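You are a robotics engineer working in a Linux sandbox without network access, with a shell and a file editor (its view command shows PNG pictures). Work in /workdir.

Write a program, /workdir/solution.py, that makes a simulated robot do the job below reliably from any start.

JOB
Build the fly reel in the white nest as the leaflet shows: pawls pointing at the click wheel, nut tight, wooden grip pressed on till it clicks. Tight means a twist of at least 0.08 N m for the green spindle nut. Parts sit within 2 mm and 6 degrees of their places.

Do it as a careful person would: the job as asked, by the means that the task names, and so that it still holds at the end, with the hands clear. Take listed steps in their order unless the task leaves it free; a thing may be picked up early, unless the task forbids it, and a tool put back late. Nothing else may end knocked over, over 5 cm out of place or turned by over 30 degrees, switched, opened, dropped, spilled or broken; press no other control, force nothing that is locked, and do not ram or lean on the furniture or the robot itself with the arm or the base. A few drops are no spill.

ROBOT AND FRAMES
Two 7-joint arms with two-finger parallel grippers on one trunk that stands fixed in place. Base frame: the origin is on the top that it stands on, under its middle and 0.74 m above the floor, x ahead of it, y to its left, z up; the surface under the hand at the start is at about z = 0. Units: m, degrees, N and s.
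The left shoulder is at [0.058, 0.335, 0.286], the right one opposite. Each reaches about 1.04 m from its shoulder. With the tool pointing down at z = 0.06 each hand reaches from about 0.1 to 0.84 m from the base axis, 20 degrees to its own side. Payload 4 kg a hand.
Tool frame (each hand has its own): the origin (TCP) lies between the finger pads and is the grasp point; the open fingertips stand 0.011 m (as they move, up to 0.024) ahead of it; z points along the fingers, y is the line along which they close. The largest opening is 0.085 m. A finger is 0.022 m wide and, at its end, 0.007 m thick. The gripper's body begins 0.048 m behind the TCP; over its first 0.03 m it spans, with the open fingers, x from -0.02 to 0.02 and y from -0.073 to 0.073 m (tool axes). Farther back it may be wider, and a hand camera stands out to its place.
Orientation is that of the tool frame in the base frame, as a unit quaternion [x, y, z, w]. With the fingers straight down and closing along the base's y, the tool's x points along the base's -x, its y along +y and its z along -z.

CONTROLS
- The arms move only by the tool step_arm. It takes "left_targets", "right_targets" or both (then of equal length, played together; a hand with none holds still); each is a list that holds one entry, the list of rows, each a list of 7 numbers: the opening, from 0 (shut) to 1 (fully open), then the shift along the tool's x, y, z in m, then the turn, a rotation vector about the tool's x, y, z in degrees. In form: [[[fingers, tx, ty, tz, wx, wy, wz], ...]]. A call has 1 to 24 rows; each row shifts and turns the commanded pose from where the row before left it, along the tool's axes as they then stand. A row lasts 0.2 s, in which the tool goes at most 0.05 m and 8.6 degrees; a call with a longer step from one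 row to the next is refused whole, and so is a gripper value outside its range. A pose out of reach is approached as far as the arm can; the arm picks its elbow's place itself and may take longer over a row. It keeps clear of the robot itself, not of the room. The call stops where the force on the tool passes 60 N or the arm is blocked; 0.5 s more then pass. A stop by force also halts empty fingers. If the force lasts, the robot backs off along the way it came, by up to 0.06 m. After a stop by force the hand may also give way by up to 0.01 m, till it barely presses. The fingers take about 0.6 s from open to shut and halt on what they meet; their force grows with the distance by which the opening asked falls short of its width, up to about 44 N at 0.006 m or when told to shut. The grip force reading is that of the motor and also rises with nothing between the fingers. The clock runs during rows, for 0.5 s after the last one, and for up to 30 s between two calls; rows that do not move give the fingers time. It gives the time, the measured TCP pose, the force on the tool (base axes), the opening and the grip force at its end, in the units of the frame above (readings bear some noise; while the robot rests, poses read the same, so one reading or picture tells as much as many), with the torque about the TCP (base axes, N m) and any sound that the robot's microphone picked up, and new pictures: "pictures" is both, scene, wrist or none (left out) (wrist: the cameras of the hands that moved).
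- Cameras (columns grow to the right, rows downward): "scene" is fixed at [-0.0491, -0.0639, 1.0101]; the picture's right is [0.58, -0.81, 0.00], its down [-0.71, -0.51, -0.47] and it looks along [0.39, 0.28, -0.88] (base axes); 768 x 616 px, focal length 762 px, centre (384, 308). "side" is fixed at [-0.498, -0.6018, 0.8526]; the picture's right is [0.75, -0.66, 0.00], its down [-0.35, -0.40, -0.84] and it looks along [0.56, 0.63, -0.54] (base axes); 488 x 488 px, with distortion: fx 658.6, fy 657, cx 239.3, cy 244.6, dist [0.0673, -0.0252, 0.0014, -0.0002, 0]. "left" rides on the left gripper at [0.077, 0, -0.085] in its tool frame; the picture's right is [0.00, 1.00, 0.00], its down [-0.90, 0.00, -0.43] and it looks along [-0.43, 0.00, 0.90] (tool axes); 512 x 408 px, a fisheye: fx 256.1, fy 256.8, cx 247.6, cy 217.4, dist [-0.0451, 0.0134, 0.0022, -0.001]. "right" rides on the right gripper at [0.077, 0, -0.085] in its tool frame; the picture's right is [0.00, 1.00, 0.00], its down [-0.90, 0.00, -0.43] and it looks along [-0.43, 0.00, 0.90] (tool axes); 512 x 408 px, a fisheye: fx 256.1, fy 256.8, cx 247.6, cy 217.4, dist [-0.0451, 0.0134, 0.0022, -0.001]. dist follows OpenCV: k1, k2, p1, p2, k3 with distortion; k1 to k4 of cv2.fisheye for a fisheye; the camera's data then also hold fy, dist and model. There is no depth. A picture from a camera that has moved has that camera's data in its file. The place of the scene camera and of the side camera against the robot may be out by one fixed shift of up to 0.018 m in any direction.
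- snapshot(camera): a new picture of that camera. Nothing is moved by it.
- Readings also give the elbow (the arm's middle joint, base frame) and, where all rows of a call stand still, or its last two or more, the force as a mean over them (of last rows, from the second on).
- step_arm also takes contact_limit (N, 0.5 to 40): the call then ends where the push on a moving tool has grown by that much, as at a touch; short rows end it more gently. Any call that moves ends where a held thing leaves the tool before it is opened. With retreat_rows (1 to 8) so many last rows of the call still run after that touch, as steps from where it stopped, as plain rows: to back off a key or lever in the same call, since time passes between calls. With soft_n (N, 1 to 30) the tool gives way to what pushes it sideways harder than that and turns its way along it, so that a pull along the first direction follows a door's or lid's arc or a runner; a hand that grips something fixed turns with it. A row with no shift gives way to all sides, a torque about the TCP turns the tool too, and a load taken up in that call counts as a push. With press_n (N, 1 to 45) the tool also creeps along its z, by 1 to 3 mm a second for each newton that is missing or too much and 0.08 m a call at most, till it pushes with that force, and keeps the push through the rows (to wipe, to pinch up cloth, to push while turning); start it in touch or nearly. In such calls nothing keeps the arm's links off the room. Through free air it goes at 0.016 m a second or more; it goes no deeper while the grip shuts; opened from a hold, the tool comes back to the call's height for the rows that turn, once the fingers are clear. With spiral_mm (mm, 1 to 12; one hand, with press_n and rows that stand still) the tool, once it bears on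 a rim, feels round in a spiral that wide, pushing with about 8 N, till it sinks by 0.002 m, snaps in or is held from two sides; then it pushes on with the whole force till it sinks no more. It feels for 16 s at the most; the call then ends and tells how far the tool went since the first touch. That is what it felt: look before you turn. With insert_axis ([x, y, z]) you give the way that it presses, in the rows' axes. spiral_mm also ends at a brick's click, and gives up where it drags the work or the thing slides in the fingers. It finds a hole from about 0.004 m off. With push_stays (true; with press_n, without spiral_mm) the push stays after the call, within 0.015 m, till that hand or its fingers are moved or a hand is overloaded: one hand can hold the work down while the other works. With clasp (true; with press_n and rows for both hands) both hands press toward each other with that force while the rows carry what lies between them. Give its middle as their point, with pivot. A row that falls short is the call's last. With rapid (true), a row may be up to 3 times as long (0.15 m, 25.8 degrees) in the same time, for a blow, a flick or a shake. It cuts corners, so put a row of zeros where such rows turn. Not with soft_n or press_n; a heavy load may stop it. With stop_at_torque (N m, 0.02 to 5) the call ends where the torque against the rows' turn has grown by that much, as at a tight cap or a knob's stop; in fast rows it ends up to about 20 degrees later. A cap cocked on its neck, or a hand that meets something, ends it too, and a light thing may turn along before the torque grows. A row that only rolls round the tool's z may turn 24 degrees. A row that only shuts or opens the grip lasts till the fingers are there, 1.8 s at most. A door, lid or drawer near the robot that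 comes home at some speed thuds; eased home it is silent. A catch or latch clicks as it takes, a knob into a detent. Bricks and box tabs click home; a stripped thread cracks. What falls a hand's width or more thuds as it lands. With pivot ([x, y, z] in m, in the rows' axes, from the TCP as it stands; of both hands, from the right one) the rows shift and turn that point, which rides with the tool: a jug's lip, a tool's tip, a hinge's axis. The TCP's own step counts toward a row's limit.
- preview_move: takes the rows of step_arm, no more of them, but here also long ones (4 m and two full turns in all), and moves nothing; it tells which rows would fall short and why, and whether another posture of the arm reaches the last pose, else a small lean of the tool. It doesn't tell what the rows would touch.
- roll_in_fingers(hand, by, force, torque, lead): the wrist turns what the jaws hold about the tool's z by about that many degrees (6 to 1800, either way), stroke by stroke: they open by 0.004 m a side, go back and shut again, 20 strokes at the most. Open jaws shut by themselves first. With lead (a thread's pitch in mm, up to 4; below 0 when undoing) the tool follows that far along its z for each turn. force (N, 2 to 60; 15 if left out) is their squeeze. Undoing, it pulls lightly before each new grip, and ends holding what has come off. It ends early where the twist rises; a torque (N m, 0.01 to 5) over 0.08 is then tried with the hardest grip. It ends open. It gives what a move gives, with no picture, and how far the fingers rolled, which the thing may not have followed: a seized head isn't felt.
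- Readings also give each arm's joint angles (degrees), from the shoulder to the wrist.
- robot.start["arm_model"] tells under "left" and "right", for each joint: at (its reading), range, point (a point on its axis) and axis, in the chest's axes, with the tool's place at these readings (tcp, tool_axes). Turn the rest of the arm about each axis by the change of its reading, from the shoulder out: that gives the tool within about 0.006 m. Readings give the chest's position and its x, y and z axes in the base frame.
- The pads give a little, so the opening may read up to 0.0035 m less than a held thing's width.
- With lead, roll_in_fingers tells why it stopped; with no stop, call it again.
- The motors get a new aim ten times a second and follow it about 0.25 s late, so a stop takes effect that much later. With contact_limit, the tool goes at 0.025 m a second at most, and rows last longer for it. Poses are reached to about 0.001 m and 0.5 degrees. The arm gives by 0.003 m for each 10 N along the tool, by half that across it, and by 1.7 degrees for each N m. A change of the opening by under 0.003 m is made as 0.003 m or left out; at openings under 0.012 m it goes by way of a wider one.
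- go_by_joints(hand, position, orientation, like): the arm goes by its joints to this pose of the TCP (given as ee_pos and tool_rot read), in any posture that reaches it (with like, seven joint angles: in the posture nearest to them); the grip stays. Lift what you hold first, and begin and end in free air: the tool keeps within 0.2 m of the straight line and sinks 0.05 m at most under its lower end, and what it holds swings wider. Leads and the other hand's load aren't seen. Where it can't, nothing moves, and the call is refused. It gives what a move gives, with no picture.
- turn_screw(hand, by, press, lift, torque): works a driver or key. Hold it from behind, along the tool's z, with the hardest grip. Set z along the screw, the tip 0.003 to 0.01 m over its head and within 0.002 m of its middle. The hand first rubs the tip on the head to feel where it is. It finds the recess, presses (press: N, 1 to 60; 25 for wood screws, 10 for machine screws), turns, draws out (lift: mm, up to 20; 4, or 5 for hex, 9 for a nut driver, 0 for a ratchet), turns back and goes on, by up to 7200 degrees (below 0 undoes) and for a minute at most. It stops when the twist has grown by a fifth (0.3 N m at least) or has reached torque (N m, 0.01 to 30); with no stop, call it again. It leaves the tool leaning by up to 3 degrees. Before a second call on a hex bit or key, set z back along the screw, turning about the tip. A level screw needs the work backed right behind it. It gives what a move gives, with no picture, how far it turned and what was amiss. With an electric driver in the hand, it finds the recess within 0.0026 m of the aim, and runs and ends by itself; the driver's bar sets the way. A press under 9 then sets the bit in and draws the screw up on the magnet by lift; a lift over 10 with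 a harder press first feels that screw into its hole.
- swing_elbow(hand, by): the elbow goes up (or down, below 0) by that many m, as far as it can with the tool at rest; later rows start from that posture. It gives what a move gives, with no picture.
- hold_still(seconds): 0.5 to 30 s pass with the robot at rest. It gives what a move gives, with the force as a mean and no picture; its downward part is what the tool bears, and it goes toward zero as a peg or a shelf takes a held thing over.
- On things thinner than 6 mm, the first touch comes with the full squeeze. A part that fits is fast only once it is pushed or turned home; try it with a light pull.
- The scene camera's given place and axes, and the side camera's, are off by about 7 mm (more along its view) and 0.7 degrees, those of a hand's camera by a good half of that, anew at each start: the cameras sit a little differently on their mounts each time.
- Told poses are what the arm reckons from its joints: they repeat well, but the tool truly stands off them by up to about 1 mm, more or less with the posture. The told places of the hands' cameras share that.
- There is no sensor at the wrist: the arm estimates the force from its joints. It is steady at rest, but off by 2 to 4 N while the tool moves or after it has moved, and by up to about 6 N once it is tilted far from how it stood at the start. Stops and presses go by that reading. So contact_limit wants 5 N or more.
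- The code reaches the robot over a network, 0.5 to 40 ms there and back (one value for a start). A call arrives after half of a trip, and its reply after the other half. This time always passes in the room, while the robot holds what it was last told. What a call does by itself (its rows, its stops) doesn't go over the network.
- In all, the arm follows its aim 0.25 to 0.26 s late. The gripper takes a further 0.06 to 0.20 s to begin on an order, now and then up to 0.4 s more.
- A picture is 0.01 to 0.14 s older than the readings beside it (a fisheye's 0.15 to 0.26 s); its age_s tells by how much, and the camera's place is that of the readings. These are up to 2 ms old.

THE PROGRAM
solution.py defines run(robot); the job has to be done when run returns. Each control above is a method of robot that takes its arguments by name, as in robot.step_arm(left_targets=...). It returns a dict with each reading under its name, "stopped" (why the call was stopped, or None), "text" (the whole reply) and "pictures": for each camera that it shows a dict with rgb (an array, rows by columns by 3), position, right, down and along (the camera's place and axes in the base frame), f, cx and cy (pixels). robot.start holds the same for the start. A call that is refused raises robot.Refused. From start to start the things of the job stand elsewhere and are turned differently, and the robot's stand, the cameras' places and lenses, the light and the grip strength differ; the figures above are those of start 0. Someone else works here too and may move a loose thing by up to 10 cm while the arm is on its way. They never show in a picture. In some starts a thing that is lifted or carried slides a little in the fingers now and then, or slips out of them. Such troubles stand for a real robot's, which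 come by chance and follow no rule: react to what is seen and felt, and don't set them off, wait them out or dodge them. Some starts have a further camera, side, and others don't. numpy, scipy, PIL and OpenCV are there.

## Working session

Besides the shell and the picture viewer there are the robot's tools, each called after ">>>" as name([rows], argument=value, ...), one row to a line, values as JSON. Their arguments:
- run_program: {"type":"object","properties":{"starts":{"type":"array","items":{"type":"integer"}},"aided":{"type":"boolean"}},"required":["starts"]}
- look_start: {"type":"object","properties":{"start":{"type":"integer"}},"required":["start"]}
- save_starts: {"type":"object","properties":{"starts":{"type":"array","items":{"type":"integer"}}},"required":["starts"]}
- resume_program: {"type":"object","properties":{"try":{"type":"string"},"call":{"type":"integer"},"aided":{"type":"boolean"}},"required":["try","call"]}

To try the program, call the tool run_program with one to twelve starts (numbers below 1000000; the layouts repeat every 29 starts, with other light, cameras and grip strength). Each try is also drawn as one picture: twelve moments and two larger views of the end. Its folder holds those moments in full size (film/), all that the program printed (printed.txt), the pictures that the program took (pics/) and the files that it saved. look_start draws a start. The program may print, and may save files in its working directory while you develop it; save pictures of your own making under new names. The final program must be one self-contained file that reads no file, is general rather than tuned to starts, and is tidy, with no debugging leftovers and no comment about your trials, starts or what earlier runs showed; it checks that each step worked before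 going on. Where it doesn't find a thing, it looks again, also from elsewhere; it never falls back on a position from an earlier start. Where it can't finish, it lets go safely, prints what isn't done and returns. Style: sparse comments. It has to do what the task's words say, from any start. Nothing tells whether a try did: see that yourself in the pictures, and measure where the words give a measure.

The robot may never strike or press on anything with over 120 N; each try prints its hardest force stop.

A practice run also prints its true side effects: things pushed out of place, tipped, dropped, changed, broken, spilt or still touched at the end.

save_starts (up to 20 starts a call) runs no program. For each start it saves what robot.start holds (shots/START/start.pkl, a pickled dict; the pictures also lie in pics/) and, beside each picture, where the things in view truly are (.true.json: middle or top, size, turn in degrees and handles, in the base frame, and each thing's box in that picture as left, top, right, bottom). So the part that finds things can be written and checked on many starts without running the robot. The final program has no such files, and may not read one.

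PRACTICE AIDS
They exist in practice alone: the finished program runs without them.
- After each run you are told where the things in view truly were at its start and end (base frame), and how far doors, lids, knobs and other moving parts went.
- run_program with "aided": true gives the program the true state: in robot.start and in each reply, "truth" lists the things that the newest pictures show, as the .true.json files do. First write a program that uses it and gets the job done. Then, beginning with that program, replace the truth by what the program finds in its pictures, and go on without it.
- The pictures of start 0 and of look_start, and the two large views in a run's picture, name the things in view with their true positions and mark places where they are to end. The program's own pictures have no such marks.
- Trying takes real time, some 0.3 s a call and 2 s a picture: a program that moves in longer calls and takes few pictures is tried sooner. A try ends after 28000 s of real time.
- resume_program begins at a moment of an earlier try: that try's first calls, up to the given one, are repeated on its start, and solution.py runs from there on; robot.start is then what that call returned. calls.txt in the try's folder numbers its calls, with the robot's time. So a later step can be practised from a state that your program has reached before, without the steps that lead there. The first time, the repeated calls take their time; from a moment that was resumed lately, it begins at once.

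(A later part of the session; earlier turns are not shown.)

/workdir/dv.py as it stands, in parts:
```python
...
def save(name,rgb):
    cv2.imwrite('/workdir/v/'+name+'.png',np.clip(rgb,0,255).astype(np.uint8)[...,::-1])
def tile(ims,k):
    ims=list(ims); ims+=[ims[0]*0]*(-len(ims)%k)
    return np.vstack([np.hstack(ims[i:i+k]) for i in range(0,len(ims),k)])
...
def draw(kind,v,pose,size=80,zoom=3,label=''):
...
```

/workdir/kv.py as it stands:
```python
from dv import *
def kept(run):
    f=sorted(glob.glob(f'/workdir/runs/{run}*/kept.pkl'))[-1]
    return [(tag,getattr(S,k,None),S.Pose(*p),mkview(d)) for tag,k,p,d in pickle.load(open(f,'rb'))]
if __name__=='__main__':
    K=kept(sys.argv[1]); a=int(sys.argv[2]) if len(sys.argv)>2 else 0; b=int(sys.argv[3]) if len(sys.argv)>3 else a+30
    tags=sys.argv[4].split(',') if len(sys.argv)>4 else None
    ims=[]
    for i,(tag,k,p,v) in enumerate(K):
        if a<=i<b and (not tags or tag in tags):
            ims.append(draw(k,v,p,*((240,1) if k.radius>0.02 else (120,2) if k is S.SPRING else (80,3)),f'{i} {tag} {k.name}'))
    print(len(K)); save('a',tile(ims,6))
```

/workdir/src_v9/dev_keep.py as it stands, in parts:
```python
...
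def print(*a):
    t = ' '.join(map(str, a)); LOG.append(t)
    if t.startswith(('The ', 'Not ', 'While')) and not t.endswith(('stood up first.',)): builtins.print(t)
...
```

View /workdir/v/a.png

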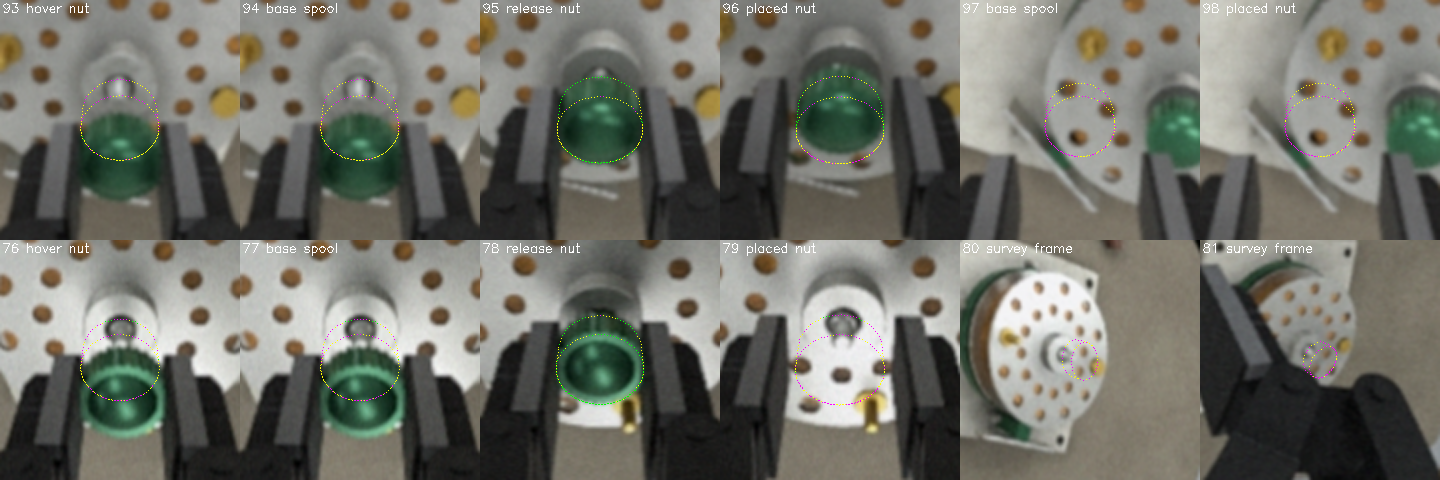

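```bash
cd /workdir && cat src/b_parts.py
```

```text
def ring(radius, *heights, at=(0, 0), n=32):
    """Circles round an upright axis; sizes in mm."""
    circle = np.array([toward(360 * k / n) for k in range(n)]) * radius + [*at, 0]
    return np.vstack([circle + UP * z for z in heights]) * MM


def block(xs, ys, zs):
    return np.array(list(itertools.product(xs, ys, zs))) * MM


def twice(cloud):
    return [cloud, cloud * [-1, -1, 1]]


@dataclass(eq=False)
class Kind:
    """A part: convex pieces, each with the colour mix in which it stands out, and how it is held."""
    name: str
    pieces: list
    radius: float = 0.0
    top: float = 0.0
    tint: tuple = None
    width: float = 0.0
    hold_z: float = 0.0
    hold_x: float = 0.0
    hold_y: float = 0.0
    hold_back: float = 0.0  # along the fingers' width, away from x
    sides: tuple = tuple(range(0, 360, 15))
    turns: bool = False
    bulk: np.ndarray = None
    least: float = 0.3
    handicap: float = 0.0  # by how much it has to fit better than the part as it was laid out
    sharp: list = None  # the pieces whose edges tell the pose best
    laid: Pose = field(default_factory=lambda: placed([0, 0, 0]))  # the upright part's axes
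    righting: tuple = None  # the hand's lean and shift, the turn, and the kind that this makes of it

    def __post_init__(self):
        self.points = np.vstack([cloud for cloud, _ in self.pieces])
        if self.bulk is None:
            self.bulk = self.points[::3]
        self.extent = float(np.linalg.norm(self.bulk[:, :2], axis=1).max())


GREY = np.ones(3) / 120
GREEN = np.array([-0.5, 1, -0.5]) / 30
BRONZE = np.array([1, 0, -1]) / 55
BRASS = np.array([0.5, 0.5, -1]) / 35
RED = np.array([1, -2, 1]) / 55
LIT_RED = np.array([1, -0.9, 0.3]) / 55
BLUE = np.array([0.6, -1.6, 1]) / 30
BROWN = np.array([1, -1, 0]) / 25 - GREY / 2
STEEL = np.array([1, -0.4, 0]) / 50

# Part axes: z up through the hole, x towards the foot, tip, blade, pin or wide end.
FLOOR = 4 * MM
PAWL_PIN = np.array([0, -23.2, 0]) * MM
SPRING_POST = np.array([-22.3, -31.2, 0]) * MM
GRIP_PIN = np.array([38.2, 0, 0]) * MM
GRIP_LENGTH = 25 * MM
PIN_TIPS = [np.vstack([ring(r, z, at=at, n=12), ring(0.7, z + 1.1, at=at, n=12)]) for at, r, z in (
    (PAWL_PIN[:2] / MM, 1.85, 12), (SPRING_POST[:2] / MM, 1.85, 12), ((15.9, -28), 1.2, 10.4), ((15.9, -34.3), 1.2, 10.4))]
PAWL_TOP = np.vstack([ring(6, 8), block([10.3], [0], [8])])
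NUT_BODY = np.vstack([ring(7.5, 0), ring(10.8, 2.5, 11.3), ring(5, 13.7)])
GRIP_HALVES = [ring(6.15, 0, 13), np.vstack([ring(6.15, 13), ring(7.6, 22), ring(6, 24.3), ring(2, 25)])]
HALF_TURN = placed([0, 0, 0], 180)
UPSIDE_DOWN = Pose(UP * 14.6 * MM, rot_y(180))
LAID = Pose(np.array([-12.5, 0, 6.1]) * MM, rot_y(86))

WEIGHT = ring(5.2, 25.2, 30, at=-GRIP_PIN[:2] / MM)
PIN = ring(2, 31, 39, at=GRIP_PIN[:2] / MM, n=12)

FRAME = Kind('frame', [(ring(50, 0, 10, n=72), GREEN), (ring(48.1, 9.8, n=72), -GREY), (ring(6.5, 4.1), STEEL),
                       (block([51, 62], [-5.5, 5.5], [0, 30]), GREEN)]
             + [(pin, STEEL) for tip in PIN_TIPS for pin in twice(tip)],
             0.05, 0.01, (-0.54, 0.27), width=0.008, hold_z=0.033, turns=True, least=0.25,
             bulk=np.vstack([ring(50, 10, n=60), ring(2, 20, 40, 60, n=4), block([52], [-5, 5], [30]),
                             block([66], range(-35, 36, 7), [20, 38])] + [p[::4] for t in PIN_TIPS for p in twice(t)]))
WHEEL = Kind('click wheel', [(ring(11.4, 0, 7), BRONZE), (ring(11.4, 7), BRONZE), (ring(4.15, 7), -BRONZE)],
             0.012, 0.007, (0.33, 0.41), width=0.023, hold_z=0.0018)
PAWL = Kind('pawl', [(np.vstack([PAWL_TOP, PAWL_TOP * [1, 1, 0]]), RED), (PAWL_TOP, RED), (ring(2.2, 8), -RED)],
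            0.006, 0.008, (0.8, 0.08), width=0.012, hold_z=0.0045, hold_back=0.004, sides=(165, 180, 150, -25), turns=True,
            sharp=[(np.vstack([PAWL_TOP, block([10.6], [0], [8])]), LIT_RED)])
SPRING = Kind('spring', [(ring(5.5, 0, 8), BLUE - GREY / 3), (ring(5.5, 8), BLUE), (ring(2.3, 8), -GREY),
                         (block([6, 42], [-0.8, 0.8], [0, 8]), BLUE - GREY / 3)],
              0.0055, 0.008, (-0.21, -0.38), width=0.011, hold_z=0.0045, sides=(0, 15, -15), turns=True,
              bulk=np.vstack([ring(5.5, 8, n=10), block(range(6, 43, 6), [0], [8])]))
BEARING = Kind('bearing', [(ring(7.9, 8), GREY), (ring(4.1, 8), -GREY)],
               0.008, 0.008, (0.04, 0.05), width=0.016, hold_z=0.0018, least=0.5)
SPACER = Kind('spacer', [(ring(7, 0, 14), BRASS), (ring(7, 14), GREY), (ring(4.2, 14), -GREY)],
              0.007, 0.014, (0.12, 0.44), width=0.0136, hold_z=0.003, least=0.4)
SPOOL = Kind('spool', [(ring(49, 25.2, n=72), GREY), (ring(4.5, 35.2), -GREY), (WEIGHT, BRASS),
                       (ring(5, 25.2, 27.4, at=GRIP_PIN[:2] / MM), BRASS)]
             + [(ring(3.5, 25.5, at=26 * toward(a)[:2], n=12), BRONZE - GREY) for a in range(15, 360, 30)],
             0.049, 0.025, width=0.023, hold_z=0.027, turns=True, least=0.4,
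             bulk=np.vstack([ring(49, 12, 25, n=48), ring(11, 34, n=8), WEIGHT[::4], PIN[::3]]))
NUT = Kind('nut', [(NUT_BODY, GREEN - GREY / 3), (ring(10.8, 11.3), GREEN)],
           0.011, 0.012, (-0.56, 0.29), width=0.0215, hold_z=0.003, sharp=[(NUT_BODY, GREEN)])
GRIP = Kind('grip', [(half, BROWN) for half in GRIP_HALVES], 0.0077, 0.02, (0.33, 0.17), width=0.015, hold_z=0.012)
LYING_GRIP = Kind('grip', [(LAID @ half, BROWN) for half in GRIP_HALVES], 0.007, 0.008, GRIP.tint, width=0.015,
                  hold_z=0.0012, hold_x=0.0095, sides=(180, 165, 195), turns=True, righting=(-55, 0.0, 86, GRIP))
SCREW = Kind('screw', [(ring(4, 0), -GREY)], 0.005)
RUSTY = Kind('rusty bearing', [(ring(11, 0, 11), BROWN), (ring(4, 11), -GREY)], 0.011, 0.011)


def on_its_side(kind, pieces, roll=0.0):
    """The kind as it may lie after a fall, x along its hole. Turned most of the way, it drops back on its foot."""
    laid = Pose(np.array([-kind.top / 2, 0, kind.width / 2]), rot_y(90) @ rot_z(roll))
    pieces = [(laid @ cloud, mix) for cloud, mix in pieces]
    across = np.vstack([cloud for cloud, _ in pieces])[:, 1]
    return Kind(kind.name, pieces, (kind.top + kind.width) / 4, 0.7 * kind.width, kind.tint, width=np.ptp(across),
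                hold_y=(across.min() + across.max()) / 2, hold_z=0.0013, sides=(0,), turns=True,
                handicap=0.11 if kind is NUT else 0.04, laid=laid, righting=(0, 0.012 - kind.top / 2, 60, kind))


BY_ITS_FACES = dict(width=0.008, hold_y=0.0, hold_z=0.002, sides=(90, 270), righting=None)
LYING_WHEEL = on_its_side(WHEEL, WHEEL.pieces[:1])
LYING_PAWL = replace(on_its_side(PAWL, PAWL.pieces[:1], 54.4), **BY_ITS_FACES)
LYING_SPRING = replace(on_its_side(SPRING, SPRING.pieces[::3], 83.6), **BY_ITS_FACES,
                       bulk=np.vstack([block([-4, 0, 4], [-5, 0], [11]), block([-4, 0, 4], range(6, 43, 6), [4])]))
LYING_BEARING = on_its_side(BEARING, [(ring(8, 0, 8), GREY)])
LYING_SPACER = replace(on_its_side(SPACER, SPACER.pieces[:1]), tint=(0.2, 0.72))
LYING_NUT = on_its_side(NUT, NUT.pieces[:1])
UPTURNED_NUT = replace(NUT, pieces=[(UPSIDE_DOWN @ NUT_BODY, GREEN - GREY / 3), (ring(10.8, 12.1), GREEN)],
                       hold_z=0.004, handicap=0.04, laid=UPSIDE_DOWN, righting=(20, 0.005, 80, LYING_NUT))
FALLEN = [LYING_WHEEL, LYING_PAWL, LYING_SPRING, LYING_BEARING, LYING_SPACER, LYING_NUT, UPTURNED_NUT]
ALIKE_BOTH_WAYS = [SPOOL, LYING_WHEEL, LYING_BEARING, LYING_SPACER]
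AS_LAID_OUT = {kind.name: kind for kind in (FRAME, WHEEL, PAWL, SPRING, BEARING, SPACER, SPOOL, NUT, LYING_GRIP)}


class Outline:
    """The edges that a part at this pose would have in a picture."""

    def __init__(self, pieces, view, pose):
        points, normals, mixes = [], [], []
        for cloud, mix in pieces:
            corners = view.project(pose @ cloud).astype(np.float32)
            loop = cv2.convexHull(corners, returnPoints=False)[:, 0]
            loop = np.r_[loop, loop[0]]
            sides = np.diff(corners[loop], axis=0)
            lengths = np.linalg.norm(sides, axis=1) + 1e-9
            ends = np.cumsum(lengths)
            stops = np.linspace(0, ends[-1], int(np.clip(ends[-1] / 1.5, 8, 120)), endpoint=False)
            i = np.searchsorted(ends, stops, side='right')
            rest = ((ends[i] - stops) / lengths[i])[:, None]
            points.append(rest * cloud[loop[i]] + (1 - rest) * cloud[loop[i + 1]])
            normals.append(sides[i, ::-1] * [1, -1] / lengths[i, None])
            mixes.append(np.tile(mix, (len(stops), 1)))
        points = np.vstack(points)
        self.view, self.normals, self.mixes = view, np.vstack(normals), np.vstack(mixes)
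        self.uv = view.project(pose @ points)
        self.seen = view.sees(pose @ points, 3)
        moves = [*np.eye(3), np.cross(UP, points) * math.radians(1)]
        self.slopes = np.stack([(view.project(pose @ (points + 1e-4 * d)) - self.uv) / 1e-4 for d in moves])

    def shade(self, uv):
        rgb = cv2.remap(self.view.rgb, uv.astype(np.float32), None, cv2.INTER_LINEAR, borderMode=cv2.BORDER_REPLICATE)
        return (rgb * self.mixes).sum(-1)

    def support(self, moves, gap=1.0):
        """For each move (x, y, z, turn), how well the picture bears out each edge point."""
        uv = self.uv + np.tensordot(moves, self.slopes, 1)
        return np.tanh(self.shade(uv - gap * self.normals) - self.shade(uv + gap * self.normals)) * self.seen


def fit(kind, views, pose, span=0.003, swing=0.0, backlit=False):
    """The pose near the given one whose outline fits the pictures best, and its score (1 at most)."""
    def best_move(start, moves, gap):
        outlines = [Outline(kind.pieces, view, start) for view in views]
        support = np.hstack([outline.support(moves, gap) for outline in outlines])
        score = (np.maximum(support, -0.5 * support) if backlit else support).mean(1)
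        move = moves[score.argmax()]
        return float(score.max()), start @ placed(move[:3], move[3])

    pixel = min(np.linalg.norm(view.pose.p - pose.p) / view.f[0] for view in views)
    step = min(1.5 * pixel, span)
    turn = min(12.0, math.degrees(2 * step / max(np.abs(cloud[:, :2]).max() for cloud, _ in kind.pieces)))
    shifts = plan_grid(0, span, step).reshape(-1, 3)
    moves = np.c_[shifts, np.zeros(len(shifts))]
    count = math.ceil(swing / turn) if kind.turns else 0
    score, pose = max((best_move(pose @ placed([0, 0, 0], k * turn), moves, 1.6) for k in range(-count, count + 1)),
                      key=lambda found: found[0])
    five = np.linspace(-1, 1, 5)
    moves = np.array(list(itertools.product(five * step, five * step, [0], five * turn if kind.turns else [0])))
    for scale in (1, 0.4, 0.15):
        score, pose = best_move(pose, moves * scale, 1.0)
    return pose, score


def polish(kind, view, pose):
    """Sets a fitted outline on the picture's edges to a fraction of a pixel."""
    steps = np.linspace(-2.5, 2.5, 11)
    for _ in range(3):
        outline = Outline(kind.sharp or kind.pieces, view, pose)
        shades = outline.shade(outline.uv + steps[:, None, None] * outline.normals)
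        edges = np.maximum(shades[:-1] - shades[1:], 1e-6) ** 2
        offsets = (steps[1:] - 0.25) @ edges / edges.sum(0)
        trust = np.sqrt(np.minimum(edges.sum(0) / np.percentile(edges.sum(0), 60), 1))
        slopes = np.c_[(outline.slopes[[0, 1, 3]] * outline.normals).sum(-1).T, np.ones(len(trust))]
        x, y, turn, _ = least_squares(lambda move: trust * (slopes @ move - offsets), np.zeros(4),
                                      loss='soft_l1', f_scale=0.3, x_scale=[MM, MM, 1, 1]).x
        pose = pose @ placed([x, y, 0], turn)
    return pose


def unturned(pose, expected):
    """The fingers shade a pawl too much to tell small turns."""
    return Pose(pose.p, expected.R) if abs(wrap(pose.yaw - expected.yaw)) < 8 else pose


def tints(rgb):
    return -np.diff(np.log(rgb + 8), axis=-1)


def peaks(image, least, apart):
    tops = (image > least) & (image >= cv2.dilate(image, disc(apart)))
    centres = cv2.connectedComponentsWithStats(tops.astype(np.uint8))[3][1:]
    return sorted(np.round(centres[:, ::-1]).astype(int).tolist(), key=lambda at: -image[tuple(at)])


def band(image, inner, outer):
    """The mean of the image over a ring round each pixel."""
    r = np.linalg.norm(plan_grid(0, math.ceil(outer), 1), axis=2)
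    kernel = np.float32((r >= inner) & (r <= outer))
    return cv2.filter2D(np.float32(image), -1, kernel / kernel.sum())


def spot(kind, view, centre, half):
    """Places round the centre where the picture has this part's colour and size."""
    grid = plan_grid(at_height(centre, centre[2] + kind.top), half, MM)
    rgb = view.sample(grid)
    tint, r = tints(rgb), kind.radius / MM
    if kind is BEARING:
        grey = np.log(rgb.mean(2) + 8)
        face = band(grey, 5, 7)
        likeness = np.minimum(face - band(grey, 0, 2.5), 5 * (face - band(grey, 9, 11)) + 0.2)
        likeness *= 2 * (band(np.linalg.norm(tint - kind.tint, axis=2), 5, 7) < 0.13)
    elif kind is LYING_BEARING:
        grey = np.log(rgb.mean(2) + 8)
        likeness = 1.5 * (band(grey, 0, 4) - band(grey, 11, 14)) * (band(np.linalg.norm(tint - kind.tint, axis=2), 0, 4) < 0.13)
    elif kind is SPOOL:
        holes = tint.sum(2) > 0.42
        likeness = 4 * (band(holes, 24, 28) - band(holes, 30, 35) - band(holes, 14, 21))
    else:
        alike = np.linalg.norm(tint - kind.tint, axis=2) < 0.05 + 0.27 * np.linalg.norm(kind.tint)
        likeness = band(alike, 0, r) - band(alike, r + 5, r + 8)
    return [grid[i, j] - UP * kind.top for i, j in peaks(likeness * view.sees(grid), 0.35, max(8, round(r)))[:12]]


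def pin_side(view, pose):
    """The spool's pose, turned half round if x points to the counterweight, whose top is of one even shade."""
    face = plan_grid(0, 3.3 * MM, 0.6 * MM).reshape(-1, 3)
    faces = face[np.linalg.norm(face, axis=1) < 3.4 * MM] + plan_grid(UP * 0.03, 0.8 * MM, 0.8 * MM).reshape(-1, 1, 3)
    unevenness = []
    for side in (GRIP_PIN, -GRIP_PIN):
        rgb = view.sample(pose @ (faces + side))
        brass = (tints(rgb)[..., 1] > 0.25).mean(1) > 0.5
        unevenness.append(np.log(rgb[..., :2].mean(2) + 8).std(1)[brass].min(initial=0.03))
    return pose @ HALF_TURN if unevenness[0] < unevenness[1] else pose


@dataclass(eq=False)
class Part:
    kind: Kind
    pose: Pose
    score: float = 0.0
    failed: list = field(default_factory=list)  # hand poses that did not get it
    haunts: list = field(default_factory=list)  # sightings that a closer look did not bear out
    stops: list = field(default_factory=list)  # where it has been set down
    slides: int = 0
    slant: np.ndarray = 0.0  # of the line in which it was sighted, for each m of height


def hole_shade(view, foot):
    """How light the middle of the nut's underside is against the collar round it."""
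    shifts = plan_grid(0, 1.6 * MM, 0.8 * MM).reshape(-1, 1, 3)
    hole, collar = (view.sample(foot @ (ring(r, 0, n=16) + shifts))[..., 1] + 5 for r in (1.3, 5.5))
    return float((hole.mean(1) / np.percentile(collar, 25, axis=1)).min())


def way_round(nut, view):
    """The nut as sighted or end for end, by whether its hole shows."""
    kind = {NUT: UPTURNED_NUT, UPTURNED_NUT: NUT}.get(nut.kind, nut.kind)
    other = Part(kind, *fit(kind, [view], nut.pose @ HALF_TURN, 0.003, 12))
    facing, averted = sorted((nut, other), key=lambda way: ((way.pose @ way.kind.laid).inv() @ view.pose.p)[2])
    return facing if hole_shade(view, facing.pose @ facing.kind.laid) < 0.7 else averted


def eye_end(spring, view):
    """The lying spring as sighted or end for end, by which way its blade is of one even shade."""
    kind = spring.kind
    ways = [Part(kind, *fit(kind, [view], pose, 0.007, 6))
            for pose in (spring.pose, spring.pose @ placed([0, 36 * MM, 0], 180))]
    blade = kind.laid @ block(range(16, 40), [0], [2.5, 4, 5.5]).reshape(-1, 3, 3)
    return min(ways, key=lambda way: np.abs(np.diff(np.log(view.sample(way.pose @ blade).mean((1, 2)) + 8))).sum())


def identify(kind, view, p, fallen=()):
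    """Fits a part of this kind, turned any way, to a spot of the picture; fallen are other ways it may lie."""
    if kind is SPOOL:
        centred = fit(kind, [view], placed(p), 0.004, 15)[0]
        pose = max((centred @ placed([0, 0, 0], a) for a in range(0, 180, 30)),
                   key=lambda turned: Outline(kind.pieces, view, turned).support(np.zeros((1, 4))).mean())
        return Part(kind, *fit(kind, [view], pin_side(view, pose), 0.002))
    if kind is FRAME:
        rivals = [Part(kind, *fit(kind, [view], fit(kind, [view], placed(p), 0.012)[0], 0.002, 180))]
    else:
        rivals = [Part(kind, *fit(kind, [view], placed(p), 0.007, 180))]
    if kind in (FRAME, LYING_GRIP):
        rivals.append(Part(kind, *fit(kind, [view], rivals[0].pose @ HALF_TURN, 0.002, 10)))
    if kind is LYING_GRIP:
        away = at_height(p - view.pose.p, 0) / (view.pose.p[2] - p[2])
        rivals += [Part(rival, *fit(rival, [view], placed(p - lift * away), 0.006))
                   for rival, lift in ((GRIP, 0.005), (RUSTY, 0.0))]
    rivals += [Part(rival, *fit(rival, [view], placed(p), 0.007, 180)) for rival in fallen]
    best = max(rivals, key=lambda rival: rival.score - rival.kind.handicap)
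    if kind is NUT and fallen:
        return way_round(best, view)
    return eye_end(best, view) if best.kind is LYING_SPRING else best


def perch(part, views):
    """The part's pose, raised along its line of sight to where the pictures agree; it may have landed on something."""
    def agreement(z):
        scores = sorted(fit(part.kind, [view], part.pose.shifted(z * part.slant), 0.0005)[1] for view in views)
        return np.mean(scores[-4:]) - 0.03 * (z > 0)

    return part.pose.shifted(max([0.0, *np.arange(0.003, 0.016, 0.0015)], key=agreement) * part.slant)


def overlap(a, b):
    """Whether a takes up b's place or stands in the line in which b was sighted."""
    higher = a.pose.p[2] + a.kind.top - b.pose.p[2] - b.kind.top
    return (flat(a.pose.p - b.pose.p) < a.kind.radius + b.kind.radius - 0.003
            or flat(a.pose.p - b.pose.p - higher * b.slant) < a.kind.radius
            or np.linalg.norm((a.pose @ a.kind.bulk - b.pose.p)[:, :2], axis=1).min() < b.kind.radius - 0.001)
```

```bash
cd /workdir && cat src/c_cell.py
```

```text
def hand_boxes(opening):
    """Middles and half sizes of boxes round the fingers, their links, the body, the wrist and the camera."""
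    w, tip = opening / 2, tip_reach(opening)
    spans = [((-0.02, 0.02), (-0.073, 0.073), (-0.08, -0.048)), ((-0.045, 0.045), (-0.045, 0.045), (-0.3, -0.075)),
             ((0.03, 0.1), (-0.03, 0.03), (-0.12, -0.07))]
    for s, (half, thick, back, front) in itertools.product((1, -1), (
            (0.011, 0.0075, 0.014, 0), (0.0135, 0.02, 0.04, 0.014), (0.02, 0.04, 0.072, 0.04))):
        spans.append(((-half, half), (s * w, s * (w + thick)), (tip - back, tip - front)))
    return np.mean(spans, axis=2), np.ptp(spans, axis=2) / 2


def hand_gaps(pose, opening, points):
    """For the points near the hand, their distance from each of its boxes; below 0 inside."""
    near = pose.inv() @ points[np.linalg.norm(points - pose @ [0, 0, -0.1], axis=1) < 0.22]
    middles, halves = hand_boxes(opening)
    beyond = np.abs(near[:, None] - middles) - halves
    return np.linalg.norm(np.maximum(beyond, 0), axis=2) + np.minimum(beyond.max(2), 0)


def pinches(pose, opening, width, points):
    """Whether the fingers would meet one of the points while they close to the width."""
    x, y, z = (pose.inv() @ points).T
    return bool(((np.abs(x) < 0.011) & (np.abs(y) > width / 2) & (np.abs(y) < opening / 2) & (z < tip_reach(opening))).any())


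def overhead(pose, z):
    """The pose taken up to this height, past the bar on the camera mast's foot."""
    p = at_height(pose.p, z)
    if abs(p[1]) < 0.08:
        p[0] = max(p[0], 0.12)
    return Pose(p, pose.R)


def steep(p, like):
    """A hand pose at p, turned like the other but hardly leaning."""
    az, lean, _ = hand_angles(like)
    return hand_pose(p, az, np.clip(lean, -15, 15))


def surroundings():
    """Points where the leaflets and the neighbouring kits may be, in the nest's axes; denser where it is likelier."""
    slopes = ((165, range(-210, 211, 15), 15), (165, (-280, -245, 245, 280), 35),
              (160, range(-500, -329, 15), 15), (115, range(340, 501, 15), 15))
    leaflets = [block([foot + z / 2], across, [z]) for foot, across, step in slopes for z in range(0, 280, step)]
    kits = [block(range(-240, 160, 15), range(-490, -410, 15), range(40, 201, 20)),
            block(range(-50, 130, 15), range(-400, -329, 14), [15]),
            block(range(-160, 70, 10), range(372, 500, 15), [25]), block(range(-300, -180, 15), range(365, 500, 15), [45])]
    return np.vstack(leaflets + kits)


class Cell:
    """Both arms and what is known of the table."""

    def __init__(self, robot):
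        self.robot = robot
        self.arms = [Arm(robot, 'right'), Arm(robot, 'left')]
        self.posts = [arm.shoulder for arm in self.arms] + [np.array([0.015, 0, 0])]
        self.nest = None
        self.parts = []
        self.built = []
        self.fallen = set()
        self.mirages = []
        self.fixed = self.around = None

    def set_nest(self, nest):
        along = range(-69, 70, 6)
        plate = [block(along, [-67, 67], [4]), block([-69, 69], along, [4])] + [ring(3, 12, at=peg, n=6) for peg in PEGS / MM]
        columns = [ring(55, *range(20, 360, 20), at=arm.shoulder[:2] / MM, n=20) for arm in self.arms]
        mast = [ring(48, 5, 20, 38, n=40), block(range(-3, 68, 7), range(-28, 29, 7), [82, 100]), ring(22, *range(120, 360, 20), n=10)]
        self.nest, self.fixed, self.around = nest, np.vstack([nest @ np.vstack(plate)] + columns + mast), nest @ surroundings()

    def obstacles(self, but=None):
        return np.vstack([self.fixed] + [part.pose @ part.kind.bulk for part in self.parts + self.built if part is not but])

    def awkward(self, arm, pose, opening, points):
        """A cost that grows as the hand at this pose nears things or the end of the wrist's turn."""
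        if min(arm.slack(pose), arm.slack(overhead(pose, TRAVEL_Z))) < 0:
            return math.inf
        sure, likely = (hand_gaps(pose, opening, cloud) for cloud in (points, self.around))
        wanted = np.array([0.015] * 3 + [0.005, 0.007, 0.01] * 2)
        tight = (1 - np.vstack([sure, np.maximum(likely, 0)]) / wanted).max(initial=0.0)
        hits = 6 * (sure < MM).any() + 20 * (sure < -2.5 * MM).any() + 2 * math.sqrt((likely < MM).any(1).sum())
        strain = max(0, abs(arm.twist(pose)) - 135) / 15 + max(0, 0.05 - arm.slack(pose)) * 30
        return 5 * tight + hits + strain

    def open_spot(self, arm, p):
        """The nearest place where the hand can turn right round."""
        spots = plan_grid(at_height(p, 0), 0.3, 0.01).reshape(-1, 3)
        reach = np.linalg.norm((spots - arm.shoulder)[:, :2], axis=1)
        good = (reach > 0.27) & (np.hypot(reach, p[2] + WRIST - arm.shoulder[2]) < 0.69) & (spots[:, 0] > 0.15)
        for post in self.posts:
            good &= np.linalg.norm((spots - post)[:, :2], axis=1) > 0.2
        if self.nest and p[2] < 0.3:
            u, v, _ = (self.nest.inv() @ spots).T
            good &= (u < 0.08) & (np.abs(v) < 0.27)
        cost = np.linalg.norm((spots - p)[:, :2], axis=1) + ~good
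        return at_height(spots[cost.argmin()], p[2])

    def route(self, arm, goal, height=TRAVEL_Z, start=None):
        """Up, out into the open, round with the hand nearly upright, and over to the goal."""
        fresh = start is None
        start = start or arm.aim
        top = max(height, goal.p[2])
        way = [overhead(start, max(height, start.p[2]))]
        out = self.open_spot(arm, way[0].p)
        spot = self.open_spot(arm, at_height(out, max(top, out[2])))
        turns = arm.turning(steep(spot, start), steep(goal.p, goal), fresh)
        if len(turns) > 1 or np.trace(start.R.T @ goal.R) < 2.9 or flat(goal.p - start.p) > 0.1:
            entry = self.open_spot(arm, at_height(goal.p, top))
            middle = self.open_spot(arm, (spot + entry) / 2)
            way += [steep(out, start), steep(spot, start), *turns, steep(middle, goal), steep(entry, goal)]
        way += [overhead(goal, top), goal]
        return [b for a, b in zip([start] + way, way)
                if b is goal or np.linalg.norm(a.p - b.p) > 0.002 or np.trace(a.R.T @ b.R) < 2.9999]

    def stand_by(self, arm, bearing=-50, height=TRAVEL_Z):
        """To a high pose, this far round to the arm's own side, where it can sort out its posture."""
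        goal = hand_pose(at_height(arm.shoulder + 0.5 * toward(bearing * arm.sign), 0.35), (bearing + 45) * arm.sign)
        there = arm.move(*self.route(arm, goal, height))
        for back in (0.0, 0.1, 0.2):
            if not there and arm.pose.p[2] < 0.3:
                homeward = at_height(arm.pose.p, max(height, arm.pose.p[2])) + [0.05, back * arm.sign, 0]
                arm.move(steep(self.open_spot(arm, homeward), arm.aim))
                there = arm.move(*self.route(arm, goal, height))
        if (not there or arm.cramped) and arm.pose.p[2] > 0.3:
            arm.unwind(goal)

    def park(self, arm):
        if not arm.parked:
            self.stand_by(arm, 70)
            arm.parked = True

    def use(self, arm):
        for other in self.arms:
            if other is not arm:
                self.park(other)
        if arm.parked or arm.wrist_over or abs(arm.joints[0]) > 130:
            self.stand_by(arm)
        if arm.nest:
            # The two arms reckon the nest's place a little differently.
            for part in self.built:
                part.pose = arm.nest @ self.nest.inv() @ part.pose
            self.nest = arm.nest

    def travel(self, arm, goal, height=TRAVEL_Z):
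        """Goes to the goal, from a fresh posture if need be, and looks."""
        if not arm.move(*self.route(arm, goal, height), look=True):
            self.stand_by(arm, height=height)
            if not arm.move(*self.route(arm, goal, height), look=True):
                raise Again('the hand did not get there')
        return arm.view()

    def look_from(self, arm, goal):
        if arm.slack(goal) < 0:
            return None
        way = self.route(arm, goal)
        return arm.look(*way) if arm.can_follow(way) else None

    def seek_nest(self):
        for arm, y in itertools.product(self.arms, (0.12, -0.05, 0.25)):
            self.use(arm)
            view = self.look_from(arm, hand_pose([0.33, y, 0.3], 180))
            self.nest = view and find_nest(view)
            if self.nest:
                return
        raise Trouble('the white nest was not found')

    def calibrate(self, arm):
        self.use(arm)
        spot = self.open_spot(arm, at_height(self.nest.p, 0.1))
        ahead = heading(spot - arm.shoulder)
        views = []
        for extra in (0.0, 0.05):
            for twist, y, lean in ((140, 0, 0), (70, 0.06, 0), (0, 0, 0), (0, -0.06, 0), (-70, 0, -20), (-140, 0, 0)):
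                p = self.open_spot(arm, spot + [0, y, abs(y) + extra])
                view = self.look_from(arm, hand_pose(p, ahead - arm.sign * twist, lean))
                views += [view] if view else []
            fits = [fit_mount(views, placed(self.nest.p, self.nest.yaw + k)) for k in (0, 90)]
            fits = [fit for fit in fits if fit]
            if fits and min(fit[2] for fit in fits) < 0.7:
                break
        else:
            raise Trouble(f'the {arm.side} camera could not be set on the nest')
        arm.fix, nest, _ = min(fits, key=lambda fit: fit[2])
        for view in views:
            view.pose = nudged(view.told, arm.fix)
        arm.nest = max((placed(nest.p, wrap(nest.yaw + k)) for k in (0, 180)), key=lambda n: peg_shade(views, n))
        face = arm.nest @ plan_grid(UP * PLATE_TOP, 0.04, 0.004)
        white = np.median([np.median(view.sample(face), axis=(0, 1)) for view in views], axis=0)
        arm.gains = np.array([200.0, 200.0, 190.0]) / white
        self.set_nest(arm.nest)
        print(arm.side, 'fix', arm.fix[:3] * 1000, np.degrees(arm.fix[3:]), 'nest', arm.nest.p, arm.nest.yaw, min(f[2] for f in fits), len(views))  # dev

    def look_over(self, arm, p, height=0.22, lean=0.0, azimuths=(180, 140, 220, 90, 270)):
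        self.use(arm)
        arm.opening = 0.085
        for az in azimuths:
            goal = hand_pose(at_height(p, height), az, lean)
            view = abs(arm.twist(goal)) < 160 and self.look_from(arm, goal)
            if view:
                return view
        return None

    def overviews(self, arm, **options):
        for v, u in ((-0.2, 0.07), (-0.2, -0.1), (0.0, -0.1), (0.0, 0.07), (0.2, 0.07), (0.2, -0.1)):
            p = self.nest @ [u, v, 0]
            if (p[1] > 0.24) == (arm.side == 'left'):
                p[0] = max(p[0], 0.3 if arm.side == 'left' else 0.25)
                view = self.look_over(arm, p, lean=0 if u > 0 else -20, **options)
                if view:
                    yield view

    def level(self, p):
        """The height of what a part would lie on at this place."""
        for part in self.built[::-1]:
            if part.kind in (FRAME, SPOOL) and flat(p - part.pose.p) < part.kind.radius:
                return part.pose.p[2] + (FLOOR if part.kind is FRAME else SPOOL.top)
        u, v, _ = self.nest.inv() @ p
        return PLATE_TOP if abs(u) < 0.069 and abs(v) < 0.067 else 0.0

    def perched(self, part):
        return part.pose.p[2] > self.level(part.pose.p) + 2 * MM

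    def may_lie_at(self, p):
        u, v, _ = self.nest.inv() @ p
        return (u < 0.165 and abs(v) < 0.39 and abs(self.level(p) - p[2]) < 2 * MM
                and min(flat(p - post) for post in self.posts) > 0.04)

    def outlying(self, part):
        return abs((self.nest.inv() @ part.pose.p)[1]) > 0.315

    def mistaken(self, part):
        return sum(old.kind.name == part.kind.name and flat(old.pose.p - part.pose.p) < 0.02 for old in self.mirages)

    def doubt(self, part):
        odd = self.outlying(part) + self.mistaken(part) + (part.kind is LYING_BEARING)
        return 0.3 * odd + 0.1 * (part.kind in FALLEN) - part.score

    def is_free(self, part, others):
        """Whether the sighting is not just a screw, one of the others or a fitted part that looks like it."""
        screws = [Part(SCREW, placed(p)) for p in self.nest @ SCREWS if part.kind not in (FRAME, SPOOL)]
        alike = [other for other in self.built + screws
                 if other.kind.name == part.kind.name or not {other.kind.name, part.kind.name} & {PAWL.name, SPRING.name}]
        return not any(overlap(other, part) for other in others + alike
                       if other.kind not in (FRAME, SPOOL) or part.pose.p[2] < other.pose.p[2] + 2 * MM)

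    def sightings(self, kind, view, centre, half):
        kind = AS_LAID_OUT[kind.name]
        fallen = [other for other in FALLEN if other.name == kind.name and kind.name in self.fallen]
        spots = []
        for posture in [kind] + fallen:
            spots += spot(posture, view, at_height(centre, 0), half)
            for z in {PLATE_TOP, self.level(self.nest.p)} if kind.name in self.fallen else []:
                spots += [p for p in spot(posture, view, at_height(self.nest.p, z), 0.08) if flat(p - centre) < half]
        found = [replace(identify(kind, view, p, fallen), slant=(view.pose.p - p) / (view.pose.p[2] - p[2] - kind.top))
                 for p in spots if self.may_lie_at(p)]
        return [part for part in found if part.kind is not RUSTY and part.score > part.kind.least
                and not (part.kind in fallen and self.outlying(part))]

    def take_stock(self, views, needed):
        """Picks the best sighting for each part that is needed, the large and the brightly coloured ones first."""
        self.parts = []
        for kind in sorted(dict.fromkeys(needed), key=lambda kind: (kind in (GRIP, BEARING), -kind.radius)):
            found = [part for view in views for part in self.sightings(kind, view, view.pose.p, 0.26)]
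            chosen = []
            for part in sorted(found, key=self.doubt):
                if len(chosen) < needed.count(kind) and self.is_free(part, self.parts + chosen):
                    chosen.append(replace(part, pose=perch(part, views)) if part.pose.p[2] else part)
            self.parts += chosen
        print('stock', len(self.parts), '/', len(needed), [(part.kind.name[:4], *np.round(part.pose.p * 1000).astype(int).tolist(), round(part.score, 2)) for part in self.parts])  # dev

    def survey(self, needed):
        """Looks the table over for the needed parts, from other places too until the first of them is seen."""
        views = []
        for height, azimuths in ((0.22, (180, 140, 220, 90, 270)), (0.15, (120, 240, 60, 300)), (0.17, (0, 300, 60, 240))):
            for arm in sorted(self.arms, key=lambda arm: arm.parked):
                if not arm.nest:
                    self.calibrate(arm)
                views += self.overviews(arm, height=height, azimuths=azimuths)
            self.take_stock(views, needed)
            for view in views[-6:] if self.built or self.fallen else []: keep(view, 'survey', FRAME, self.nest)  # dev
            doubts = [self.doubt(part) for part in self.parts if part.kind.name == needed[0].name]
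            if len(doubts) == needed.count(needed[0]) and max(doubts) < -0.3:
                return
            self.fallen.add(needed[0].name)
        if not doubts:
            raise Trouble(f'no {needed[0].name} is to be seen')

    def find_again(self, part, view, shaded=False):
        """Updates the part's pose from a picture, also if it has been moved; tells whether it was seen."""
        there = Part(part.kind, *fit(part.kind, [view], part.pose, 0.004, 180 if part.kind is PAWL else 12))
        sure = there.score > part.kind.least + 0.1
        found = [there] if there.score > part.kind.least * (0.5 if shaded else 0.8) else []
        fallen = part.kind.name in self.fallen and not self.perched(part)
        if fallen or not sure or part.kind in (FRAME, SPOOL, LYING_GRIP) and not self.perched(part):
            others = [other for other in self.parts if other is not part]
            sighted = [seen for seen in self.sightings(part.kind, view, part.pose.p, 0.014 if sure else 0.14)
                       if self.is_free(seen, others)]
            found = sighted if fallen and sighted else found + sighted
        if found:
            best = max(found, key=lambda seen: seen.score - 2 * flat(seen.pose.p - part.pose.p))
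            print('  seen', (best.pose.p - part.pose.p)[:2] * 1000, round(wrap(best.pose.yaw - part.pose.yaw), 1), round(best.score, 2))  # dev
            if best.kind in ALIKE_BOTH_WAYS and abs(wrap(best.pose.yaw - part.pose.yaw)) > 90:
                best.pose = best.pose @ HALF_TURN
            if best.kind is SPOOL:
                best.pose = pin_side(view, best.pose)
            if best.kind is PAWL:
                best.pose = unturned(best.pose, part.pose) if shaded else polish(PAWL, view, best.pose)
            part.kind, part.pose = best.kind, best.pose
        return bool(found)
```

```bash
cd /workdir && cat > solution.py <<'E'
import numpy as np
from scipy.spatial.transform import Rotation
def show(r):
    print({k:v for k,v in r.items() if k.startswith(('right_','stopped','time_s','fingers','strokes'))}); print(r['text'][-400:])
def run(robot):
    show(robot.start)
E
head -3 runs/088_start151/log.txt | cut -c1-600; grep -n 'stock\|^The' runs/088_start151/log.txt | cut -c1-700 | head
```

```text
== state 0 frame call 5
right fix [-0.57  1.77 -0.72] [ 0.08 -0.15 -0.45] nest [0.34 0.07 0.  ] -3.987919713433598 0.18438278604592714 6
   unwound [-58.6, 27.2, 20.4, 64.0, -9.3, 90.2, -38.3]
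6:stock 12 / 12 [('fram', 436, 249, 0, 0.47), ('spoo', 344, -122, 0, 0.92), ('clic', 238, 83, 0, 0.68), ('nut', 126, 78, 0, 0.65), ('spac', 458, -37, 0, 0.54), ('pawl', 175, -46, 0, 0.62), ('pawl', 109, -155, 0, 0.59), ('spri', 119, 170, 0, 0.68), ('spri', 341, -32, 0, 0.65), ('bear', 268, 235, 0, 0.96), ('bear', 155, 128, 0, 0.84), ('grip', 242, 157, 0, 0.55)]
15:The left arm keeps its posture.
18:The frame once more: the hand did not get there.
94:The bearing once more: it lay elsewhere.
180:The nut once more: it fell off the spindle.
182:stock 2 / 2 [('nut', 479, -183, 0, 0.63), ('grip', 242, 157, 0, 0.51)]
191:The nut once more: it had to be moved first.
196:The nut once more: it lay elsewhere.
206:The nut once more: it had to be stood up first.
236:The grip once more: it had to be stood up first.
```

>>> resume_program(try="088_start145", call=374, aided=true)

```text
start 145: the program ran to its end; ended at 767 s after 0 calls; force stops 0; side effects: none; picture: runs/089_start145/film.png
truly, at the start (base frame, m): fly reel frame middle [0.329, 0.415, 0.031], turned -99.0 degrees; bronze click wheel middle [0.344, 0.135, 0.004], turned 94.0 degrees; red pawl middle [0.257, 0.149, 0.004], turned -44.0 degrees; pawl spring middle [0.421, 0.249, 0.004], turned 34.0 degrees; small spool bearing middle [0.218, 0.479, 0.004], turned 149.0 degrees; red pawl middle [0.152, -0.003, 0.004], turned 71.0 degrees; pawl spring middle [0.051, 0.146, 0.004], turned -67.0 degrees; small spool bearing middle [0.162, 0.37, 0.004], turned -4.0 degrees; brass bearing spacer middle [0.399, 0.149, 0.007], turned -148.0 degrees; fly reel spool middle [0.403, 0.02, 0.02], turned 77.0 degrees; green spindle nut middle [0.186, 0.21, 0.007], turned -108.0 degrees;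 wooden grip middle [0.119, 0.198, 0.007], turned 143.0 degrees; knurled rotor nut middle [0.372, -0.081, 0.007], turned -84.0 degrees; rusty bearing middle [0.303, -0.088, 0.006], turned -84.0 degrees; winged drag nut middle [0.427, -0.125, 0.01], turned -84.0 degrees; bearing retainer middle [0.359, -0.142, 0.005], turned -84.0 degrees
truly, at the end (base frame, m): fly reel frame middle [0.303, 0.26, 0.037], turned -86.0 degrees; bronze click wheel middle [0.296, 0.259, 0.016], turned 98.0 degrees; red pawl middle [0.294, 0.28, 0.014], turned 94.0 degrees; pawl spring middle [0.297, 0.29, 0.014], turned 94.0 degrees; small spool bearing middle [0.296, 0.259, 0.045], turned 119.0 degrees; red pawl middle [0.297, 0.238, 0.014], turned -87.0 degrees; pawl spring middle [0.294, 0.228, 0.014], turned -85.0 degrees; small spool bearing middle [0.295, 0.259, 0.023], turned -27.0 degrees; brass bearing spacer middle [0.295, 0.259, 0.034], turned -129.0 degrees; fly reel spool middle [0.295, 0.259, 0.042], turned -85.0 degrees; green spindle nut middle [0.295, 0.259, 0.07], turned 5.0 degrees; wooden grip middle [0.119, 0.198, 0.007], turned 143.0 degrees; fly reel leaflet middle [0.568, 0.287, 0.133], turned -84.0 degrees; care kit leaflet middle [0.448, 0.838, 0.133], turned -84.0 degrees; care kit case middle [0.196, 0.766, 0.012], turned -84.0 degrees; rusty bearing middle [0.303, -0.088, 0.006], turned -84.0 degrees
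{'stopped': None, 'time_s': 767.2, 'right_ee_pos': [0.2971, 0.2601, 0.0897], 'right_tool_rot': [-0.335, 0.942, 0.002, 0.001], 'right_wrist_force': [-0.1, -1.1, -1.0], 'right_moment': [0.32, 0.01, 0.02], 'right_grip_width': 0.0319, 'right_grip_force': 0.0, 'right_joint angles': [94.5, 76.6, 88.3, 59.8, -77.7, 95.1, -175.3], 'right_elbow': [0.039, 0.0799, 0.3772]}
s: [94.5, 76.6, 88.3, 59.8, -77.7, 95.1, -175.3]
right_elbow: [0.039, 0.0799, 0.3772]
right hand out of reach, approached as far as the arm can: row 15 (row 15: joint 7 at its end (1 is at the shoulder); short by 0.0 m and 5.0 degrees)
right joints allow a turn about the tool's z of: [0.0, -360.0]
chest position: [0.0001, 0.0, 0.2858]
chest axes: [[1.0, 0.0, 0.0], [0.0, 1.0, 0.0], [0.0, 0.0, 1.0]]
```

```bash
cd /workdir && cat > t1.py <<'E'
from kv import *
ims=[]
for run in ('088_start151',):
    K=kept(run)
    for i,(tag,k,p,v) in enumerate(K):
        if k.name=='nut' and len(ims)<12:
            ims.append(draw(k,v,p,80,3,f'{i} {tag} {k.name}'))
            print(i,tag,[(np.round(t['centre'],3).tolist(),t.get('tilt')) for t in (v.truth or []) if t['name']=='green spindle nut'])
save('a',tile(ims,6))
for i,(tag,k,p,v) in enumerate(K[:80:6]):
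    print(i*6,[(np.round(t['centre'],3).tolist(),t.get('tilt')) for t in (v.truth or []) if t['name']=='green spindle nut'])
E
python3 t1.py; sed -n 7,22p runs/088_start151/log.txt | cut -c1-400
```

```text
73 take [([0.126, 0.078, 0.007], 0)]
74 take [([0.126, 0.078, 0.007], 0)]
75 closed [([0.126, 0.078, 0.007], 0)]
76 hover [([0.341, 0.075, 0.092], 0)]
78 release [([0.34, 0.074, 0.075], 0)]
79 placed [([0.455, -0.164, 0.011], 90)]
86 take [([0.48, -0.184, 0.011], 90)]
87 take [([0.48, -0.184, 0.011], 90)]
88 closed [([0.48, -0.184, 0.011], 90)]
89 hover [([0.37, -0.124, 0.031], 90)]
90 down [([0.37, -0.124, 0.011], 90)]
91 take [([0.37, -0.124, 0.011], 90)]
0 [([0.126, 0.078, 0.007], 0)]
6 [([0.126, 0.078, 0.007], 0)]
12 [([0.126, 0.078, 0.007], 0)]
18 [([0.126, 0.078, 0.007], 0)]
24 [([0.126, 0.078, 0.007], 0)]
30 [([0.126, 0.078, 0.007], 0)]
36 [([0.126, 0.078, 0.007], 0)]
42 [([0.126, 0.078, 0.007], 0)]
48 [([0.126, 0.078, 0.007], 0)]
54 [([0.126, 0.078, 0.007], 0)]
60 [([0.126, 0.078, 0.007], 0)]
66 [([0.126, 0.078, 0.007], 0)]
72 [([0.126, 0.078, 0.007], 0)]
78 [([0.34, 0.074, 0.075], 0)]
plan frame left [-11.  -0.  -0.] [86. -0. -0.] [ 0.   0.  57.2] 8 0.7 [  75.   23.   73.  116.   -9.   74. -136.]
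  seen [-0.56  0.21] 0.3 0.5
  seen [-0.18  0.27] 0.2 0.45
  down [-0.02  0.04 -0.1 ] False [ 0.7 -0.7  2. ]
  closed 0.0076 0.41 [0.14 0.39 0.1 ] 0.2
   SHORT [341.06  72.62  88.1 ] [86.  0. -0.] [342.2  73.8 112.1] [86.  1.  0.] [-0.2 -0.7 -0.6] [175.3, -43.6, 112.5, 116.8, 50.2, 55.2, -175.3] {'left hand out of reach, approached as far as the arm can': 'row 23 (row 23: joint 1, 7 at its end (1 is at the shoulder); short by 0.024 m and 1.0 degrees)'}
   SHORT [341.06  72.62  88.1 ] [86.  0. -0.] [342.9  74.4 111.3] [86.  0.  0.] [ 0.  -1.1  0.2] [175.3, -43.5, 112.9, 116.9, 50.2, 54.9, -175.2] {'left hand out of reach, approached as far as the arm can': 'row 2 (row 2: joint 1, 7 at its end (1 is at the shoulder); short by 0.023 m and 0.0 degrees)'}
   SHORT [377.39 -49.32 350.  ] [-5. -0. -0.] [354.7  29.4 349.7] [-5. -0. -0.] [ 0.1 -0.6 -2.1] [175.1, -36.1, 91.8, 82.8, 36.2, 94.7, -74.3] {'left hand out of reach, approached as far as the arm can': 'row 20 (row 20: joint 1 at its end (1 is at the shoulder); short by 0.018 m and 0.0 degrees)'}
The left arm keeps its posture.
   unwound [175.1, -36.1, 91.8, 82.8, 36.2, 94.7, -74.3]
   SHORT [341.06  72.62  88.1 ] [86.  0. -0.] [341.4  74.6 110.7] [85.  0.  0.] [ 2.4 -1.7  0.7] [175.3, -44.3, 112.1, 116.7, 50.7, 56.0, -175.5] {'left hand out of reach, approached as far as the arm can': 'row 19 (row 19: joint 1, 7 at its end (1 is at the shoulder); short by 0.024 m and 0.0 degrees)'}
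The frame once more: the hand did not get there.
== state 1 frame call 64
   preview 5 left hand would fall short: row 2, 3 (row 2: joint 1, 7 at its end (1 is at the shoulder); short by 0.001 m and 27.0 degrees; another posture of the arm reaches the last pose)
  carried 0.0076 0.39 [-0.25 -0.    0.  ] -0.2
  lowered [-0.61  0.24  2.7 ] True [ 2.  -2.8  2.3] 
```

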